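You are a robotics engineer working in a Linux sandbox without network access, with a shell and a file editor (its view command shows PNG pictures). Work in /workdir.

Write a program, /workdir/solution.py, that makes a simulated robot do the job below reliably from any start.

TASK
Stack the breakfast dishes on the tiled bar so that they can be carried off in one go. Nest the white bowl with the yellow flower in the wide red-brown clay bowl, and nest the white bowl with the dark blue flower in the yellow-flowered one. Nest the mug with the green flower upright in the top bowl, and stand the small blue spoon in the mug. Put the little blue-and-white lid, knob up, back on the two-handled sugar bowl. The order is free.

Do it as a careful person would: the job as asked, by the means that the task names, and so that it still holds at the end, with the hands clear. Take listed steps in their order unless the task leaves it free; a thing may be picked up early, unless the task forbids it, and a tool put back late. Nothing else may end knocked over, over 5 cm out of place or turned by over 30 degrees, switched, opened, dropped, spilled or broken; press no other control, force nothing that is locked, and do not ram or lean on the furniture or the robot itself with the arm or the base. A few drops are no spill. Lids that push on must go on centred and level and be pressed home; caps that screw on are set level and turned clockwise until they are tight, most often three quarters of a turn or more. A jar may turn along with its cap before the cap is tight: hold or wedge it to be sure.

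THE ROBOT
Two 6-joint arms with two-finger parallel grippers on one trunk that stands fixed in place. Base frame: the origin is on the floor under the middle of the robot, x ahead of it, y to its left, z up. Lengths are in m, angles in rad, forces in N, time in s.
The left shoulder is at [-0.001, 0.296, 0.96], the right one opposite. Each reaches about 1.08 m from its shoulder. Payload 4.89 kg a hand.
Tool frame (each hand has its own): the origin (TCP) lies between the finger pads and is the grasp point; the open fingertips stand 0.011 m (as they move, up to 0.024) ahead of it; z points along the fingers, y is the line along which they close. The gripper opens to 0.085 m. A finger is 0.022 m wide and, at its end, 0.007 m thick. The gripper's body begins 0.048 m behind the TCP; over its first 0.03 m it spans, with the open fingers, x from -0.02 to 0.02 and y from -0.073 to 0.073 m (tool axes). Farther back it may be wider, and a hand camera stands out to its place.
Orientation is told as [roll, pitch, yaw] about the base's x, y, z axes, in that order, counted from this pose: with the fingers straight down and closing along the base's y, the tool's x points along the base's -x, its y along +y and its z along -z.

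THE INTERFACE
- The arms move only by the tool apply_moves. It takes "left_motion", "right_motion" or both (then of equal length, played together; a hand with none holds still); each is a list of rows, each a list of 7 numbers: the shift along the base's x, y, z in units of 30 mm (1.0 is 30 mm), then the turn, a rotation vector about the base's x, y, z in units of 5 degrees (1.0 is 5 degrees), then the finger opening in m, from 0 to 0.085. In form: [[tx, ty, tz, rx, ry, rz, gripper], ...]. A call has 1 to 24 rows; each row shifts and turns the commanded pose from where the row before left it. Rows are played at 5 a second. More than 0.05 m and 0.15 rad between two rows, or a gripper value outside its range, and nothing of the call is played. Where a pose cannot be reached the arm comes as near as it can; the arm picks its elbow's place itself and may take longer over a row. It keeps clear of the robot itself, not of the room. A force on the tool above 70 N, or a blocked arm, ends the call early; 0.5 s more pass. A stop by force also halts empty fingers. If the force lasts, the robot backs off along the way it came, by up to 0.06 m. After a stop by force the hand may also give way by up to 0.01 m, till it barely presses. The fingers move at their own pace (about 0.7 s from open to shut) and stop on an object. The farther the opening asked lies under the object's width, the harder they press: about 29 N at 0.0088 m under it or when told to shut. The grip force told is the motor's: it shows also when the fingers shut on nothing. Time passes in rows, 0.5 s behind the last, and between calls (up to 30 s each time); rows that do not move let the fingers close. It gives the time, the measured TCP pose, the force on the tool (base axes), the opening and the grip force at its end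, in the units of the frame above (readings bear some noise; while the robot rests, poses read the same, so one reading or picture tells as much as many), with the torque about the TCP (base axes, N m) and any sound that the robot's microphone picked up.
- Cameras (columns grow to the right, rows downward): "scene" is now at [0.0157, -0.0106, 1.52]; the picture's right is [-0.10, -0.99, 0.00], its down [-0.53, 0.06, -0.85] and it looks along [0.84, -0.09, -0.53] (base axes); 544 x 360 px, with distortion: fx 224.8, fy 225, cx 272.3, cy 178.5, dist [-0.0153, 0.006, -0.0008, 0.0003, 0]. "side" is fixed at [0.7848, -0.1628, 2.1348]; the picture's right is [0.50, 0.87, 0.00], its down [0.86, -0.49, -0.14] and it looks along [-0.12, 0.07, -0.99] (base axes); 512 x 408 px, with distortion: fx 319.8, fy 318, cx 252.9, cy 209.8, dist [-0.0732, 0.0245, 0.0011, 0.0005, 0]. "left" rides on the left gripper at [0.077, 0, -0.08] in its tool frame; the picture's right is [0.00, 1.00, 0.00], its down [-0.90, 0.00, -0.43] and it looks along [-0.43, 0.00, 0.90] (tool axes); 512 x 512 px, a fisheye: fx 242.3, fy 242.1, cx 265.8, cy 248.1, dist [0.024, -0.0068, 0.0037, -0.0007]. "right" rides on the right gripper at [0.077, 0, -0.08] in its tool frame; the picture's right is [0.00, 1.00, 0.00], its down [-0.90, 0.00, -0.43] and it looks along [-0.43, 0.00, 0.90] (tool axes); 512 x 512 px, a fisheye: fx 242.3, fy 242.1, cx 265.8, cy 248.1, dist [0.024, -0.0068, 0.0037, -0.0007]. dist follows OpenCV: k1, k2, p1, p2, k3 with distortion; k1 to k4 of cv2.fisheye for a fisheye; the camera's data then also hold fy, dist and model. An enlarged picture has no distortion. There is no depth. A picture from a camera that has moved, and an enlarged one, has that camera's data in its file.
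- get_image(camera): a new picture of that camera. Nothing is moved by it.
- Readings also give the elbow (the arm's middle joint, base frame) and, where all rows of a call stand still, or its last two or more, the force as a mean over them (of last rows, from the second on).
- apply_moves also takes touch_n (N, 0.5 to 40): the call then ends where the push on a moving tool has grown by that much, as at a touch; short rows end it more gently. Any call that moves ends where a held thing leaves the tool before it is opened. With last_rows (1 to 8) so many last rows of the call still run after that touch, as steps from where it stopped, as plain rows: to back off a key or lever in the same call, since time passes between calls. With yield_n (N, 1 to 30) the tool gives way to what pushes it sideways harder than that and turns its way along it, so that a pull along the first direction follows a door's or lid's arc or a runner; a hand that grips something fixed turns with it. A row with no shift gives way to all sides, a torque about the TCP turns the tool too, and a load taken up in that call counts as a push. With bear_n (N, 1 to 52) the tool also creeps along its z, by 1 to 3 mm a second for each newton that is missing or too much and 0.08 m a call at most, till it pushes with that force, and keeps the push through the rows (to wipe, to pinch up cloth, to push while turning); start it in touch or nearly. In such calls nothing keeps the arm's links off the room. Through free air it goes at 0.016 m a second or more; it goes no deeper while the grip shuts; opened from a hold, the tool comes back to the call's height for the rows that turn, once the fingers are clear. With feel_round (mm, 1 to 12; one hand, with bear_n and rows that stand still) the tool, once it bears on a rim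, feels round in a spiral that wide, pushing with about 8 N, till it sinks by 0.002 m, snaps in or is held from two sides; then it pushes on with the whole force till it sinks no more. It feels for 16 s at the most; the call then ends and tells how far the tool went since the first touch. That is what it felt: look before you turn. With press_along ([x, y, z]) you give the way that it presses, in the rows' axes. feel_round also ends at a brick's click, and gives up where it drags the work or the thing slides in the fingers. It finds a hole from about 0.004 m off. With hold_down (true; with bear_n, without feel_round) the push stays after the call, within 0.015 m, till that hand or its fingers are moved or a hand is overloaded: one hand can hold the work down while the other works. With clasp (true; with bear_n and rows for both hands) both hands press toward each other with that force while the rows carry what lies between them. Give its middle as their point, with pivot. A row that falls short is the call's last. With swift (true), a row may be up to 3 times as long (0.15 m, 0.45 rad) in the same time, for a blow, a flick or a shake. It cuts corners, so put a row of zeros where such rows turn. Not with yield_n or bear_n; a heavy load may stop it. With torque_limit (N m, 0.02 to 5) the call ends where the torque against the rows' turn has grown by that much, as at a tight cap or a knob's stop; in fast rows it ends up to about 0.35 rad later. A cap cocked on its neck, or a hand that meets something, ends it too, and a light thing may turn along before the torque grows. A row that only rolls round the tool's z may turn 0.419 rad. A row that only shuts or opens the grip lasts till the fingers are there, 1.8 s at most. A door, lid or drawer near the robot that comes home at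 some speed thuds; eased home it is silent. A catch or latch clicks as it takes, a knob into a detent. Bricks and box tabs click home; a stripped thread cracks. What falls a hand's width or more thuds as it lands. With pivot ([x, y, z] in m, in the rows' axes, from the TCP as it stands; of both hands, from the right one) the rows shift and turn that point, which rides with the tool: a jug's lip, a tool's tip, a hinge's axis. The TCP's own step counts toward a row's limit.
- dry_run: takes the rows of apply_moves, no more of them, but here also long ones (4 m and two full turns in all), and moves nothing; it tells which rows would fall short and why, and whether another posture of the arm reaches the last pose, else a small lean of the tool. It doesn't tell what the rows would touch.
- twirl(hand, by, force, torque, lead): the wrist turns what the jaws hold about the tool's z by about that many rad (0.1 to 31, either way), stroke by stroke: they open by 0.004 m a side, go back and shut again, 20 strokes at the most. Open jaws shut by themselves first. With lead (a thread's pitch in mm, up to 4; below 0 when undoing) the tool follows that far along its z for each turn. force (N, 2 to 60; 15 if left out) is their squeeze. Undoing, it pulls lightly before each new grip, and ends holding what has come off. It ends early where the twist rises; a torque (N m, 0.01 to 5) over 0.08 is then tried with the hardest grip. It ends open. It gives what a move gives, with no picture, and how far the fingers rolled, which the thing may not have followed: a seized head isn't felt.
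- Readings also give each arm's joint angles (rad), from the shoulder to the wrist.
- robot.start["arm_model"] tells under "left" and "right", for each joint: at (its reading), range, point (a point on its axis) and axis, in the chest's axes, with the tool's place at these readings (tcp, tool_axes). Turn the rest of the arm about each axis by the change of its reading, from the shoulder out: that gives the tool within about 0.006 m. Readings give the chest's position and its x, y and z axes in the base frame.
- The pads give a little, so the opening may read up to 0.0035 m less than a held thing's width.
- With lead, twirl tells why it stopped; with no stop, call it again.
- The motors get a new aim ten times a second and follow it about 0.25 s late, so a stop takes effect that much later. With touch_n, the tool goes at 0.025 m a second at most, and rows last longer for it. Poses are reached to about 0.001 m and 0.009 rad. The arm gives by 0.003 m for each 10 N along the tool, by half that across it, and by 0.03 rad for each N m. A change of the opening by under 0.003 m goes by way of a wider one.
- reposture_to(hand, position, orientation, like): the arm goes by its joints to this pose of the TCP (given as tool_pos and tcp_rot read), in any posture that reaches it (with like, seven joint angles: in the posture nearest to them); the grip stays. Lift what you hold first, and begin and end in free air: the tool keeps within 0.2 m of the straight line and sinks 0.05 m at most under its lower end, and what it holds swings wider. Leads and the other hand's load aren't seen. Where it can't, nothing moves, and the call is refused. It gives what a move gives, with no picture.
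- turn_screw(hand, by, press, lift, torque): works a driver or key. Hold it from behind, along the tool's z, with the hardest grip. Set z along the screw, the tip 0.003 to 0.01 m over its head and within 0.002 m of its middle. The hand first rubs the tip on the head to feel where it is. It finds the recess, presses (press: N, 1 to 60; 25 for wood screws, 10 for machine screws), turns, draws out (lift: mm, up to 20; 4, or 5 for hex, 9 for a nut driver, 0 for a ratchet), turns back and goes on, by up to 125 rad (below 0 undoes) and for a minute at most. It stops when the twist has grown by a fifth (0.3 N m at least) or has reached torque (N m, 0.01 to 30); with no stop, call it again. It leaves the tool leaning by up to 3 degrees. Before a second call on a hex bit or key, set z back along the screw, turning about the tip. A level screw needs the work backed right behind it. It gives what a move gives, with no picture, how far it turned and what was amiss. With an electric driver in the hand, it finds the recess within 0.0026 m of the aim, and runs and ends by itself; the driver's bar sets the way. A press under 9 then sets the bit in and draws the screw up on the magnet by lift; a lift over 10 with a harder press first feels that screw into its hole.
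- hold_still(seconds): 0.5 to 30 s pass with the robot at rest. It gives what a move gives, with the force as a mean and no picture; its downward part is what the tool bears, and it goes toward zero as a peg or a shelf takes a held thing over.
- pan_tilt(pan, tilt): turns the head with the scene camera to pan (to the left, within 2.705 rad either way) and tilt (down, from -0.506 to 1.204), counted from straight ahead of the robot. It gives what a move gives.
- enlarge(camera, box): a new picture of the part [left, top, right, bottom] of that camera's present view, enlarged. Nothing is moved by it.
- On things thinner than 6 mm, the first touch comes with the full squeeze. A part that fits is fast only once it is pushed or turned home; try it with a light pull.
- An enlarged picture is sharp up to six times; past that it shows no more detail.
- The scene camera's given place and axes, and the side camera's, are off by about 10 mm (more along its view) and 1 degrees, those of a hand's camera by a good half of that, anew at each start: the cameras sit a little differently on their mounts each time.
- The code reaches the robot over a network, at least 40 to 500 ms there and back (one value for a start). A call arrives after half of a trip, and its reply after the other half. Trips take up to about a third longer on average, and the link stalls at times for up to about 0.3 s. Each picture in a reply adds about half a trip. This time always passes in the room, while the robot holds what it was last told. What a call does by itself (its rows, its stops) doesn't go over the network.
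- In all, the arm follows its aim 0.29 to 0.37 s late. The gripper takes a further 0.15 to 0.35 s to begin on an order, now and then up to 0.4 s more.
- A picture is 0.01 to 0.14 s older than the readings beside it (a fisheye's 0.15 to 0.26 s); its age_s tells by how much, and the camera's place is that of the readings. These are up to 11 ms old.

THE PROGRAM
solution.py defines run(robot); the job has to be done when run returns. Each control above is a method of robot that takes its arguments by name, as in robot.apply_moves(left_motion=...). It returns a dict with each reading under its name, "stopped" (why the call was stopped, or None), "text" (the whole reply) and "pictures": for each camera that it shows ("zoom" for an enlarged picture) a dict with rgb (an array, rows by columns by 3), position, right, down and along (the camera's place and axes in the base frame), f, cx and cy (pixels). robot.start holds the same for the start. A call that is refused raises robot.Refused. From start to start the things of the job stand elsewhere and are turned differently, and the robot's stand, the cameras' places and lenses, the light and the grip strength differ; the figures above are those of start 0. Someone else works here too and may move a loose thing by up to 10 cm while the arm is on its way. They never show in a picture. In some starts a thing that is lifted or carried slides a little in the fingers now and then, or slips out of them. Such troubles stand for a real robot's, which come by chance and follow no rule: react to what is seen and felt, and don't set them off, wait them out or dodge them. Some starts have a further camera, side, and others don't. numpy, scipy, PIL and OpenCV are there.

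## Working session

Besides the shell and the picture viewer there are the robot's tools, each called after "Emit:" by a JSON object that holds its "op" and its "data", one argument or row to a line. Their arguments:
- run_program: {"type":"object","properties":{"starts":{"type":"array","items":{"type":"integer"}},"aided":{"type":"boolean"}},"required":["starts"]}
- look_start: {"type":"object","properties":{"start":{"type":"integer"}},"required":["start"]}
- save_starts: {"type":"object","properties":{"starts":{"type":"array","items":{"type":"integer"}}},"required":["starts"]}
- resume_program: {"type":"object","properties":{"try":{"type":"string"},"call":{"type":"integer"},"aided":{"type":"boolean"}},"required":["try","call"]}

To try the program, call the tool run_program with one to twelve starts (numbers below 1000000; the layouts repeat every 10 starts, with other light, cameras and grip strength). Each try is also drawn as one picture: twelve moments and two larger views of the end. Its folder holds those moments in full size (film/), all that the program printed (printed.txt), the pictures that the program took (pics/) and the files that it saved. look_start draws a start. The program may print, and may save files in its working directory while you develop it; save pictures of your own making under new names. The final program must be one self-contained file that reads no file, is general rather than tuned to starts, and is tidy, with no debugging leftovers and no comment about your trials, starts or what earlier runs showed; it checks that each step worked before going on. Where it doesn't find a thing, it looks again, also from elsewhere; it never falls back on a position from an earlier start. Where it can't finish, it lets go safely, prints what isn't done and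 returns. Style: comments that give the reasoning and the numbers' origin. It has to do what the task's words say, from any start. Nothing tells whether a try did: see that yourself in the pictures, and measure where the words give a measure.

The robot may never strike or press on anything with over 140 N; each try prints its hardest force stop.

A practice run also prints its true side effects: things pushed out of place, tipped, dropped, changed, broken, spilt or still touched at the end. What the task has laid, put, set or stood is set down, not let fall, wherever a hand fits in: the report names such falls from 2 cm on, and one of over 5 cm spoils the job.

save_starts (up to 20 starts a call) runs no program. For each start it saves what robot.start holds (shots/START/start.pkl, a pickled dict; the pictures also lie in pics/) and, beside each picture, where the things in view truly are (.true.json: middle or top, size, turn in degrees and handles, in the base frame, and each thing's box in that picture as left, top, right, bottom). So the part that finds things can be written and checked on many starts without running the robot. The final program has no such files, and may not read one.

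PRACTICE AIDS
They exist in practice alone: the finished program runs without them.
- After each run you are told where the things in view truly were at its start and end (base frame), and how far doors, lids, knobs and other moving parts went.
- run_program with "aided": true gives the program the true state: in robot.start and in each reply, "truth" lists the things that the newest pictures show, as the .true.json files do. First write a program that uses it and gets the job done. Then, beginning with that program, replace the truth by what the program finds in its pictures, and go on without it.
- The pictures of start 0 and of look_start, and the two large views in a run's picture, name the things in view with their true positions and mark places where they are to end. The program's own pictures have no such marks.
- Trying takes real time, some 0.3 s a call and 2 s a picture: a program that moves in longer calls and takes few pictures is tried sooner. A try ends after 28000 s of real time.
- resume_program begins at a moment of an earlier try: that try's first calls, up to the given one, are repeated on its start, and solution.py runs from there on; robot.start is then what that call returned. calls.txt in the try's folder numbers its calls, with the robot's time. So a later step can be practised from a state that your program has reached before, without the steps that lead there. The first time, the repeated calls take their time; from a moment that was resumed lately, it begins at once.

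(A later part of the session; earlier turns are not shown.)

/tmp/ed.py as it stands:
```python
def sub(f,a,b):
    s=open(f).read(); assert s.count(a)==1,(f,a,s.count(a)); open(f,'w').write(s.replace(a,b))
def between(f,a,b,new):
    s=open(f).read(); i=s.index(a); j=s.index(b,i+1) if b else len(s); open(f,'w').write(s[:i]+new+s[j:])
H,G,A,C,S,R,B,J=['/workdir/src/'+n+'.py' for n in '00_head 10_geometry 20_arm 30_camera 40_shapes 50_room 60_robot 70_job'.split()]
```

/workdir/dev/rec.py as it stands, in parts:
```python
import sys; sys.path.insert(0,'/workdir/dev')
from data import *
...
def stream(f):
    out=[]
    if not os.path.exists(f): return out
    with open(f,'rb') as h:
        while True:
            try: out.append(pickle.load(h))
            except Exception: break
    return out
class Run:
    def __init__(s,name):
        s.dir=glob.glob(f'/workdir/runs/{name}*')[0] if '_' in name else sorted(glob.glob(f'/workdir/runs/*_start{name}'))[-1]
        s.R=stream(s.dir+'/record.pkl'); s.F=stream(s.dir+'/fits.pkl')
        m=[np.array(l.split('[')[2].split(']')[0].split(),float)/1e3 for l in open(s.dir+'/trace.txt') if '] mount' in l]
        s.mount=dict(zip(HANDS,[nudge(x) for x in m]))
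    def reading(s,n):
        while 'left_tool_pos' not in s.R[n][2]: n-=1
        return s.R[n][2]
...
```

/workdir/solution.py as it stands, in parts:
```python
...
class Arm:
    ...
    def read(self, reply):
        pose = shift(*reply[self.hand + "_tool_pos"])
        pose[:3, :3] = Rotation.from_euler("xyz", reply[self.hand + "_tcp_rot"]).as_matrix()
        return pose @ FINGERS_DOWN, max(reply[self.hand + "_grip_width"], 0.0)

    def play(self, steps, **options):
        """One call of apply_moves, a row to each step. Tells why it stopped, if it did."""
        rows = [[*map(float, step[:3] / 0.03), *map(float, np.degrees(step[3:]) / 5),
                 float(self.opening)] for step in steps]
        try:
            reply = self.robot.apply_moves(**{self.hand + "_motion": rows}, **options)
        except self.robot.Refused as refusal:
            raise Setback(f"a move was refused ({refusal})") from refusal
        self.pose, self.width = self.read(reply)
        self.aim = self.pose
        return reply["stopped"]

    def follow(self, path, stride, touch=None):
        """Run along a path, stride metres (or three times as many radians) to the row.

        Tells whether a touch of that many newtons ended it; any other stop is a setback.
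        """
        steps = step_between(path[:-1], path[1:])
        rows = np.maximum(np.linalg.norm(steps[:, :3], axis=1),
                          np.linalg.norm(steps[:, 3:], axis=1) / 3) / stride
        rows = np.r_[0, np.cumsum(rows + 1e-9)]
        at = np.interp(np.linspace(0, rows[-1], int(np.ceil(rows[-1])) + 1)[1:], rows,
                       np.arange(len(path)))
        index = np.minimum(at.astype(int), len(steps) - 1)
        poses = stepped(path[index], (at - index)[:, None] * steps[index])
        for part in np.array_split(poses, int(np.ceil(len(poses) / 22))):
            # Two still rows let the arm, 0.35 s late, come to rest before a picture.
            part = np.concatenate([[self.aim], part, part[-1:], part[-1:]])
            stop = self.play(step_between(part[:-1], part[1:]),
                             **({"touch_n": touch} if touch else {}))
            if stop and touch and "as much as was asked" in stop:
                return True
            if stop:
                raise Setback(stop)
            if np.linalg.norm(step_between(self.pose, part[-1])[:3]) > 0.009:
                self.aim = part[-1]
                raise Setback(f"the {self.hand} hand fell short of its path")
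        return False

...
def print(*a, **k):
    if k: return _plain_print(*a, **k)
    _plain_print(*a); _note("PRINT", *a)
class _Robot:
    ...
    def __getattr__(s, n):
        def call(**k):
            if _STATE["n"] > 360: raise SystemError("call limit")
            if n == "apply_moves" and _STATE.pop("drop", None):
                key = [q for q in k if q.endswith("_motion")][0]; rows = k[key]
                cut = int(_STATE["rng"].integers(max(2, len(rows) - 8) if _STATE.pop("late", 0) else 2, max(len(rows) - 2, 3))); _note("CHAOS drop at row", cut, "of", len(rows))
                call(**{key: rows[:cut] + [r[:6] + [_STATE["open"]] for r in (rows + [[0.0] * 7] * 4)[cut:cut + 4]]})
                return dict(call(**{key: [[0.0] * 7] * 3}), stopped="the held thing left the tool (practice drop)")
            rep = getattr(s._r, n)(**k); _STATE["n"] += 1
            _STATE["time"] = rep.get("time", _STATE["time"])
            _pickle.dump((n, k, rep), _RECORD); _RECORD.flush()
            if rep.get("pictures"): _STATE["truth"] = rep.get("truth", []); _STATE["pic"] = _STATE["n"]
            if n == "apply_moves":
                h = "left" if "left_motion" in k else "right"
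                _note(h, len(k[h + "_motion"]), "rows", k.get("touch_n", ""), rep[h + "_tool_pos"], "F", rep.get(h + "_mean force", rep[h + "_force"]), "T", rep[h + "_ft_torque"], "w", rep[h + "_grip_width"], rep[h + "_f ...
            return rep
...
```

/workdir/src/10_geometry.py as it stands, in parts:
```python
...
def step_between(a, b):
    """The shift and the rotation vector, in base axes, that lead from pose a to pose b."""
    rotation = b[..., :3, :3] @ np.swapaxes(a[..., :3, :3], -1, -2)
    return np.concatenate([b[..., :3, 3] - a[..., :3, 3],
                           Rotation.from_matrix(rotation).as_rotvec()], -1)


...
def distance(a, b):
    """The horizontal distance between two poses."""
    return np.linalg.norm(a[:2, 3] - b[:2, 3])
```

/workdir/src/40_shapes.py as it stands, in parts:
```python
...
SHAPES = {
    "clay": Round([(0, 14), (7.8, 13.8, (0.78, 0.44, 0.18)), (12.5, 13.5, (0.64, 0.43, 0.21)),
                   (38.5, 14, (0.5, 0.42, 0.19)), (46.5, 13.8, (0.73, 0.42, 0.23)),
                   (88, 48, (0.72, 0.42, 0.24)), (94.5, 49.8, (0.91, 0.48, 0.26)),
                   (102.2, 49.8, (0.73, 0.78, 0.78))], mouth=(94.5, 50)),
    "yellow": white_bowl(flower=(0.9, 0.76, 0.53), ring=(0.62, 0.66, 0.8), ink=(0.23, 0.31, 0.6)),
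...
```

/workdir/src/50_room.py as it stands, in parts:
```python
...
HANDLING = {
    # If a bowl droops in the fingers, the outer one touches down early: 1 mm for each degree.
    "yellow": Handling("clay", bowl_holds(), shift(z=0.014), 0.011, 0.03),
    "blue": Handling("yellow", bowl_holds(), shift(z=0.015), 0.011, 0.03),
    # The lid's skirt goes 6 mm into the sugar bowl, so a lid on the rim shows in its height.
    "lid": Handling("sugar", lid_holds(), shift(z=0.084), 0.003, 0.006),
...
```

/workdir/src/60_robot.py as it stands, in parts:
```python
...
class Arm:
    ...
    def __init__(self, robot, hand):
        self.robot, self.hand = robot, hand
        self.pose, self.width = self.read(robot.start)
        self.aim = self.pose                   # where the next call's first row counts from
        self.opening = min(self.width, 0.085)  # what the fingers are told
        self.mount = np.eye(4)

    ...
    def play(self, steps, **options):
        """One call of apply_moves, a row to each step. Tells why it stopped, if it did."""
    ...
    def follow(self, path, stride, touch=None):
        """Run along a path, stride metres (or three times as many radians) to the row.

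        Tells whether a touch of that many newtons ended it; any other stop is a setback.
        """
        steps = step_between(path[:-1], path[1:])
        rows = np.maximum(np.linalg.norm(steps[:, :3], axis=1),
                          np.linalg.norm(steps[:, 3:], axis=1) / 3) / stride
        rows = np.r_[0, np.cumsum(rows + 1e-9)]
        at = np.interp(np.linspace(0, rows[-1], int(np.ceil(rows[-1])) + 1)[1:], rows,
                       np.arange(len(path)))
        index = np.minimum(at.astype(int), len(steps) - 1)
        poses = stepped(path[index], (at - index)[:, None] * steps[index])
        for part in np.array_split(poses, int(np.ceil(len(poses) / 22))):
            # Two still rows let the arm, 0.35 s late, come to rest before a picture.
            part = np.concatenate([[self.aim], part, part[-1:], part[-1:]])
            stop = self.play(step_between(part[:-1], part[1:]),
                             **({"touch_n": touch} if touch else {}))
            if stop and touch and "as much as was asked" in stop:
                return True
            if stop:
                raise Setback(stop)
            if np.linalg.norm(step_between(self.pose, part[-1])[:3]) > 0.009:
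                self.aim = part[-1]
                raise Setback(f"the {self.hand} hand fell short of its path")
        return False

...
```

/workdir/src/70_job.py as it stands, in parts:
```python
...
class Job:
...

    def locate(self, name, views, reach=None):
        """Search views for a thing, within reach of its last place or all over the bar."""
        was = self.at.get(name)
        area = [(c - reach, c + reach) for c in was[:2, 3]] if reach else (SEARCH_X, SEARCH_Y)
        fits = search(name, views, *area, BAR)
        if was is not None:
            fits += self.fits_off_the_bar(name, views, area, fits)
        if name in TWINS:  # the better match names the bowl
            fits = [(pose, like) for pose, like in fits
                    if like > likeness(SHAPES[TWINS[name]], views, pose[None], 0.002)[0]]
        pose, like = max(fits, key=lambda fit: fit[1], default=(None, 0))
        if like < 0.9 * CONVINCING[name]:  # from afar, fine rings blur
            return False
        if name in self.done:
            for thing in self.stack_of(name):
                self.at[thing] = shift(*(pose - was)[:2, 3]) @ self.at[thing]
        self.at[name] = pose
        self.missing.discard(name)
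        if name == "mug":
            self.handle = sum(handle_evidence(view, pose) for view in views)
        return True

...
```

View /workdir/runs/020_start110/film.png

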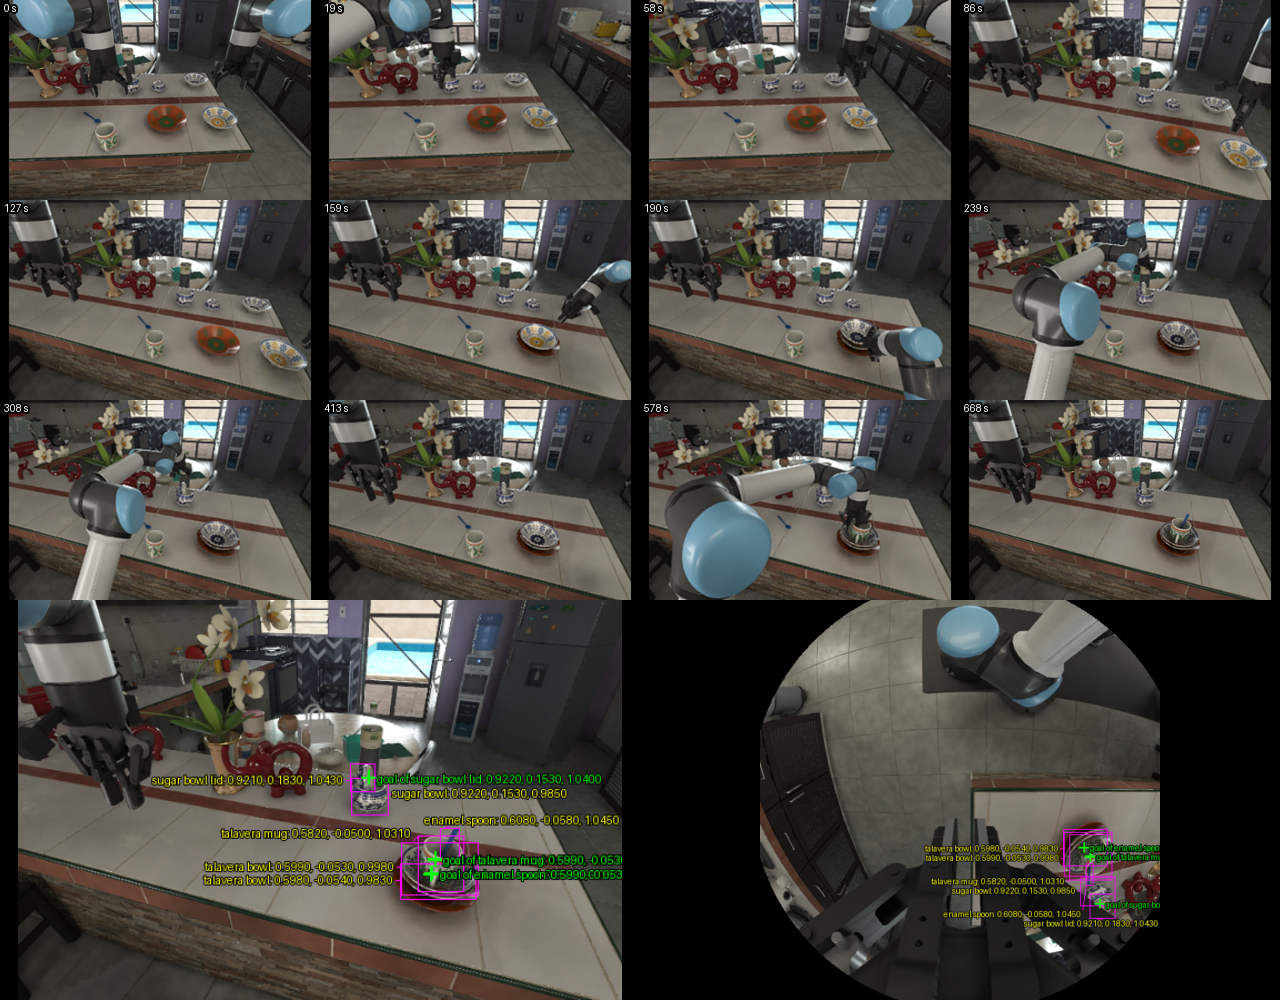

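```bash
cd /workdir; grep -c "fell short" runs/*/trace.txt | grep -v ":0"; cat > /tmp/fs.py <<'EOF'
import sys; sys.path.insert(0,'/workdir/dev')
from rec import *
for f in sorted(glob.glob('/workdir/runs/*/trace.txt')):
    ns=[int(l[1:4]) for l in open(f) if 'fell short' in l]
    d=os.path.dirname(f)
    if not ns or not os.path.exists(d+'/record.pkl'): continue
    R=stream(d+'/record.pkl'); print(d,'aim=part' in open(d+'/solution.py').read().replace(' ',''))
    for n in sorted(set(ns[:2]+[ns[0]+1,ns[0]+2])):
        if n>=len(R) or R[n][0]!='apply_moves': continue
        k=R[n][1]; h='left' if 'left_motion' in k else 'right'; m=n-1
        while h+'_tool_pos' not in R[m][2]: m-=1
        S=np.array(k[h+'_motion'])[:,:3].sum(0)*.03
        print('  ',n,'moved-sum',(np.array(R[n][2][h+'_tool_pos'])-R[m][2][h+'_tool_pos']-S), [l for l in R[n][2]['text'].split('\n') if ':' not in l or 'row' in l or 'reach' in l][:3])
EOF
OMP_NUM_THREADS=1 python /tmp/fs.py | cut -c1-420
```

```text
runs/010_start42/trace.txt:4
runs/010_start43/trace.txt:4
runs/010_start44/trace.txt:6
runs/010_start45/trace.txt:2
runs/010_start46/trace.txt:6
runs/010_start47/trace.txt:2
runs/018_start97/trace.txt:1
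runs/020_start112/trace.txt:9
/workdir/runs/018_start97 True
   136 moved-sum [-0.0039 -0.0036 -0.0096] ['left hand out of reach, approached as far as the arm can: row 4 (row 4: joint 3 at its end (1 is at the shoulder); short by 0.012 m and 0.0 rad)']
```

```bash
cd /workdir; grep -n "aim" runs/010_start42/solution.py | head; grep -B4 -A4 -m1 "fell short" runs/010_start42/trace.txt | cut -c1-120; grep -B2 -A4 -m1 "fell short" runs/010_start44/trace.txt | cut -c1-120; grep -n "aim" runs/008_start33/solution.py | head -5
```

```text
[ 84 230.5] left 3 rows  [0.9648, 0.2472, 1.1142] F [-0.12, 0.0, -1.19] T [-0.01, 0.02, -0.01] w 0.0357 38.8  
[ 85 233.1] left 15 rows 1.7 [0.9648, 0.247, 1.103] F [-0.2, -0.2, 0.4] T [0.01, 0.06, 0.01] w 0.0357 38.8 stopped in ro
[ 85 233.1] LOWER lid True high -0.2 spin 20 droop 0.3
[ 86 236.9] left 15 rows 20 [0.9644, 0.2467, 1.1028] F [3.08, 0.36, 15.47] T [0.05, -0.17, 0.0] w 0.0357 39.5  
[ 86 236.9] PRINT Setback: the left hand fell short of its path.
[ 87 242.8] left 22 rows  [0.7269, 0.0209, 1.0473] F [0.23, 0.17, -1.53] T [-0.04, -0.01, 0.01] w 0.0357 38.3  
[ 87 242.8] PRINT Setback: the left hand fell short of its path.
[ 88 244.8] left 3 rows  [0.7245, 0.0192, 1.0589] F [-0.04, 0.23, -1.01] T [-0.02, 0.03, 0.02] w 0.0357 38.9  
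[ 89 249.0] left 17 rows 2 [0.7246, 0.0182, 1.0298] F [0.03, 0.4, -0.94] T [0.02, -0.02, -0.04] w 0.0357 38.8  
[ 97 254.3] LOWER lid True high 0.1 spin 20 droop 0.4
[ 98 258.2] left 15 rows 20 [0.8896, 0.1596, 1.1018] F [3.81, -0.25, 17.13] T [0.11, -0.16, 0.02] w 0.0356 27.4  
[ 98 258.2] PRINT Setback: the left hand fell short of its path.
[ 99 263.1] left 17 rows  [0.7991, -0.0016, 1.0463] F [-0.18, 0.04, -1.66] T [-0.02, 0.0, -0.01] w 0.0356 27.6  
[ 99 263.1] PRINT Setback: the left hand fell short of its path.
[100 265.2] left 3 rows  [0.7968, -0.0041, 1.0576] F [-0.25, 0.06, -1.03] T [0.03, -0.01, -0.02] w 0.0356 27.6  
[101 269.5] left 17 rows 2 [0.7967, -0.0024, 1.0283] F [0.01, 0.16, -1.19] T [0.02, 0.03, 0.01] w 0.0356 27.1  
1122:    def aim(self, name, target):
1146:            goal, planned = self.aim(name, target), self.at[target]
1154:                    goal = self.aim(name, target)
```

```bash
cd /workdir; cat > /tmp/e8.py <<'EOF'
exec(open('/tmp/ed.py').read())
sub(B,'''        self.aim = self.pose                   # where the next call's first row counts from
''','')
sub(B,'''        self.aim = self.pose
''','')
sub(B,'[[self.aim], part','[[self.pose], part')
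sub(B,'''            if np.linalg.norm(step_between(self.pose, part[-1])[:3]) > 0.009:
                self.aim = part[-1]
''','''            miss = step_between(part[-1], self.pose)
            if np.linalg.norm(miss[:3]) > 0.012:
                self.play([miss / 8] * 8)  # or the next call would count from the missed pose
''')
sub(J,'''        pose, like = max(fits, key=lambda fit: fit[1], default=(None, 0))
''','''        fits = [(pose, like) for pose, like in fits if not self.sunk(name, pose)]
        pose, like = max(fits, key=lambda fit: fit[1], default=(None, 0))
''')
sub(J,'''    def locate(self, name, views, reach=None):''','''    def sunk(self, name, pose):
        """Whether a pose lies in the target, under the seat: the target's paint passed for it."""
        handling = HANDLING.get(name)
        if handling is None or handling.target not in self.at:
            return False
        seat = self.at[handling.target] @ handling.seat
        return (distance(pose, seat) < SHAPES[handling.target].radius
                and pose[2, 3] < seat[2, 3] - max(handling.slack, 0.006))

    def locate(self, name, views, reach=None):''')
EOF
python /tmp/e8.py; grep -n "aim" src/*.py; for s in 110 115 116 119; do echo == $s; sed -n '/HOLD none spoon/,/HOLD spoon/p' runs/020_start$s/trace.txt | grep "rows\|best_fits" | sed -n '3,5p;9,10p' | cut -c1-110; grep -m1 "best_fits spoon" runs/020_start$s/trace.txt | cut -c1-110; done
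```

```text
== 110
[162 594.0] left 3 rows  [0.6381, 0.2975, 0.9779] F [0.09, 0.04, -0.36] T [-0.02, 0.0, -0.01] w 0.0 34.7  
[163 596.8] left 18 rows 2 [0.6369, 0.298, 0.9701] F [-0.7, -0.6, 0.7] T [0.03, -0.05, -0.01] w 0.0 34.0 stopp
[164 601.7] left 20 rows  [0.5689, 0.3107, 0.9704] F [1.85, -0.54, 4.89] T [-0.02, -0.04, 0.0] w 0.0 33.1  
[169 611.5] left 5 rows  [0.6935, 0.4245, 1.165] F [0.38, 0.47, 0.02] T [-0.02, -0.01, -0.01] w 0.0 34.9  
[170 611.5]   fit best_fits spoon 0.96 at [0.6041 0.3498 0.94  ] tilt 0.0 ERR [1.1 0.8 0. ] truetilt 0
[ 28  85.8]   fit best_fits spoon 0.91 at [0.6649 0.3379 0.94  ] tilt 0.0 ERR [ 0.9 -0.1  0. ] truetilt 0
== 115
[182 620.0] right 14 rows  [0.5981, 0.2571, 0.9763] F [0.01, 0.07, -0.07] T [0.0, 0.02, 0.01] w 0.0 18.1  
[183 621.5] right 3 rows  [0.5973, 0.2558, 0.9788] F [-0.04, -0.11, -0.06] T [-0.04, 0.0, -0.01] w 0.0 17.6  
[184 624.4] right 19 rows 2 [0.5974, 0.2561, 0.9702] F [-0.2, -0.5, -0.8] T [0.01, -0.01, 0.0] w 0.0 17.7 stop
[188 636.3] right 8 rows  [0.5736, 0.2201, 1.1475] F [-0.15, 0.28, 0.59] T [0.02, -0.04, 0.04] w 0.0 17.9  
[190 638.6] right 5 rows  [0.5735, 0.3104, 1.1467] F [0.15, 0.4, 0.23] T [-0.05, 0.01, -0.01] w 0.0 17.6  
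[ 28  86.2]   fit best_fits spoon 0.91 at [0.6304 0.2899 0.94  ] tilt 0.0 ERR [-1.6 -2.1  0. ] truetilt 0
== 116
[146 476.8] left 19 rows 2 [0.6355, 0.2459, 0.9702] F [0.3, -0.1, 0.2] T [0.04, -0.01, -0.02] w 0.0 29.1 stopp
[147 481.6] left 20 rows  [0.565, 0.2459, 0.9684] F [-0.04, 0.11, -0.35] T [0.03, 0.0, -0.05] w 0.0 29.3  
[148 484.1] left 8 rows  [0.5578, 0.2459, 0.9928] F [-0.14, 0.03, 0.19] T [-0.01, -0.02, 0.0] w 0.0 28.9  
[153 491.4]   fit best_fits spoon 0.96 at [0.5997 0.2959 0.94  ] tilt 0.0 ERR [-0.3 -0.1  0. ] truetilt 0
[153 491.4]   fit best_fits spoon 0.96 at [0.5997 0.2959 0.94  ] tilt 0.0 ERR [-0.3 -0.1  0. ] truetilt 0
[ 28  79.8]   fit best_fits spoon 0.91 at [0.6298 0.2959 0.94  ] tilt 0.0 ERR [-0.2 -1.1  0. ] truetilt 0
== 119
[171 526.6] left 14 rows  [0.4489, 0.4647, 0.9776] F [0.03, 0.0, -0.29] T [-0.02, 0.0, 0.02] w 0.0001 24.3  
[172 527.9] left 3 rows  [0.4467, 0.4651, 0.9787] F [0.13, -0.01, 0.23] T [0.0, 0.04, 0.0] w 0.0001 24.1  
[173 530.6] left 19 rows 2 [0.4462, 0.465, 0.9701] F [-0.2, -0.4, 0.8] T [-0.02, 0.01, 0.01] w 0.0001 24.3 sto
[177 543.8] left 21 rows  [0.4646, 0.5207, 1.1617] F [-0.14, 0.15, 0.05] T [0.01, -0.01, 0.04] w 0.0001 23.5  
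[179 545.9] left 5 rows  [0.4651, 0.6114, 1.1604] F [-0.14, 0.63, 0.25] T [0.04, 0.01, 0.0] w 0.0001 24.0  
[ 28  79.7]   fit best_fits spoon 0.91 at [0.4163 0.5084 0.94  ] tilt 0.0 ERR [1.3 0.4 0. ] truetilt 0
```

```bash
cd /workdir && awk 'length>100' src/*.py; cat build.sh; wc -l src/*.py; cat src/00_head.py src/10_geometry.py src/20_arm.py
```

```text
#!/bin/bash
cd /workdir
cat src/*.py > solution.py
if [ "$1" = dev ]; then shift; cat dev/debug_tail.py >> solution.py; echo "_CHAOS = \"$*\".split()" >> solution.py; fi
python -c "import ast;ast.parse(open('solution.py').read())" && wc -l solution.py
   27 src/00_head.py
   83 src/10_geometry.py
   48 src/20_arm.py
  167 src/30_camera.py
  450 src/40_shapes.py
  234 src/50_room.py
   96 src/60_robot.py
  560 src/70_job.py
 1665 total
"""Stack the breakfast dishes on the bar and put the lid back on the sugar bowl.

The hand cameras first sweep over the bar. Their pictures calibrate them, and show the
ornaments and the dishes; a dish is found by laying a model of its painted rings over the
pictures until the two agree. Then one thing after another is

  1. looked at again from close by, since someone may have moved it,
  2. taken by the hand and hold that best suit both taking and placing,
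  3. lifted and looked at, to learn just how it sits in the fingers,
  4. carried low and round the other things to over its target, which is looked at too,
  5. lowered until it touches, and let go only if that is at the height of its seat,
  6. seen to rest there.

If a step fails, the hand is emptied, what is out of place is looked for, and the thing is
tried again, preferably from another side.
"""

from functools import lru_cache
from itertools import combinations, product
from typing import NamedTuple

import cv2
import numpy as np
from scipy.optimize import least_squares
from scipy.spatial.distance import cdist
from scipy.spatial.transform import Rotation

# ---------------------------------------------------------------------------
# Poses (4 x 4 matrices in the base frame; metres and radians throughout)
# ---------------------------------------------------------------------------

UP = np.array([0.0, 0.0, 1.0])
FINGERS_DOWN = np.diag([-1.0, 1.0, -1.0, 1.0])  # the tool at roll = pitch = yaw = 0


def shift(x=0.0, y=0.0, z=0.0):
    """A translation, or an array of them."""
    x, y, z = np.broadcast_arrays(x, y, z)
    pose = np.tile(np.eye(4), x.shape + (1, 1))
    pose[..., 0, 3], pose[..., 1, 3], pose[..., 2, 3] = x, y, z
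    return pose


def turn(axis, angle):
    """A rotation about the axis "x", "y" or "z", or an array of them."""
    i, j = {"x": (1, 2), "y": (2, 0), "z": (0, 1)}[axis]
    pose = np.tile(np.eye(4), np.shape(angle) + (1, 1))
    pose[..., i, i] = pose[..., j, j] = np.cos(angle)
    pose[..., j, i] = np.sin(angle)
    pose[..., i, j] = -np.sin(angle)
    return pose


def nudge(step):
    """The pose of a shift (first three numbers) and a rotation vector (last three)."""
    step = np.asarray(step, float)
    pose = shift(step[..., 0], step[..., 1], step[..., 2])
    pose[..., :3, :3] = Rotation.from_rotvec(step[..., 3:].copy()).as_matrix()
    return pose


def step_between(a, b):
    """The shift and the rotation vector, in base axes, that lead from pose a to pose b."""
    rotation = b[..., :3, :3] @ np.swapaxes(a[..., :3, :3], -1, -2)
    return np.concatenate([b[..., :3, 3] - a[..., :3, 3],
                           Rotation.from_matrix(rotation).as_rotvec()], -1)


def stepped(pose, step):
    """The pose after such a step: the inverse of step_between."""
    change = nudge(step)
    result = change @ pose
    result[..., :3, 3] = pose[..., :3, 3] + change[..., :3, 3]
    return result


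def line(a, b, count):
    """Evenly spaced poses from a to b, both included."""
    return stepped(a, np.linspace(0, 1, count)[:, None] * step_between(a, b))


def transform(pose, points):
    """Points (n, 3) of a pose's own frame, told in the base frame."""
    return points @ np.swapaxes(pose[..., :3, :3], -1, -2) + pose[..., None, :3, 3]


def leaning(place, azimuth, lean=0.0, roll=0.0):
    """The tool at a place, its fingers leaning from straight down toward the azimuth."""
    return shift(*place) @ turn("z", azimuth) @ turn("y", -lean) @ turn("z", roll) @ FINGERS_DOWN


def raised(pose, height):
    return shift(z=height) @ pose


def backed_off(tool, way=0.07):
    """The tool drawn back along its fingers; 70 mm takes them clear of any dish."""
    return tool @ shift(z=-way)


def tilt_of(pose):
    """How far the z axis of a thing is from upright."""
    return np.arccos(np.clip(pose[2, 2], -1, 1))


def distance(a, b):
    """The horizontal distance between two poses."""
    return np.linalg.norm(a[:2, 3] - b[:2, 3])


# ---------------------------------------------------------------------------
# The arms
# ---------------------------------------------------------------------------

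HANDS = ("left", "right")

# The right arm as robot.start["arm_model"] gives it; the left one is its mirror image.
SHOULDER = np.array([0.06, -0.42, 0.96])
UPPER_ARM, FOREARM, WRIST_SIDE, WRIST_AHEAD, WRIST_TO_TCP = 0.425, 0.392, 0.134, 0.1, 0.242
MIRROR = np.diag([1.0, -1.0, 1.0, 1.0])
# The joints' ranges, drawn in so that the elbow stays bent and the middle wrist
# joint stays 20 degrees off the line-up in which the wrist locks.
JOINT_LOW = np.array([-2.0, -1.5, 0.25, -1.05, 0.35, -3.0])
JOINT_HIGH = np.array([2.0, 1.8, 2.6, 4.6, 2.79, 3.0])


def joints_for(hand, tool):
    """The six joint angles that give a tool pose with the elbow up; NaN if out of reach."""
    if hand == "left":
        tool = MIRROR @ tool @ MIRROR
    x, y, z = np.moveaxis(tool[..., :3, 3] - WRIST_TO_TCP * tool[..., :3, 2] - SHOULDER, -1, 0)
    with np.errstate(invalid="ignore"):
        out = np.sqrt(x * x + y * y - WRIST_SIDE ** 2)
        pan = np.arctan2(y, x) - np.arctan2(WRIST_SIDE, out)
        m = turn("z", -pan) @ tool @ FINGERS_DOWN
        pitch = np.arctan2(m[..., 0, 2], m[..., 2, 2])
        out, z = out - WRIST_AHEAD * np.cos(pitch), z + WRIST_AHEAD * np.sin(pitch)
        elbow = np.arccos((out * out + z * z - UPPER_ARM ** 2 - FOREARM ** 2)
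                          / (2 * UPPER_ARM * FOREARM))
        lift = np.arctan2(out, z) - np.arctan2(FOREARM * np.sin(elbow),
                                               UPPER_ARM + FOREARM * np.cos(elbow))
        return np.stack([pan, lift, elbow, lift + elbow - pitch,
                         np.arccos(np.clip(-m[..., 1, 2], -1, 1)),
                         -np.arctan2(m[..., 1, 0], m[..., 1, 1])], -1)


def links_for(hand, joints):
    """The frames of the elbow, the forearm's end, the wrist and the tool."""
    pan, lift, elbow, wrist1, wrist2, wrist3 = np.moveaxis(joints, -1, 0)
    at_elbow = shift(*SHOULDER) @ turn("z", pan) @ turn("y", lift) @ shift(z=UPPER_ARM)
    at_end = at_elbow @ turn("y", elbow) @ shift(z=FOREARM)
    at_wrist = at_end @ turn("y", -wrist1) @ shift(y=WRIST_SIDE)
    tool = (at_wrist @ shift(x=WRIST_AHEAD) @ turn("x", np.pi / 2 - wrist2) @ turn("z", -wrist3)
            @ FINGERS_DOWN @ shift(z=WRIST_TO_TCP))
    frames = [at_elbow, at_end, at_wrist, tool]
    return [MIRROR @ f @ MIRROR for f in frames] if hand == "left" else frames
```

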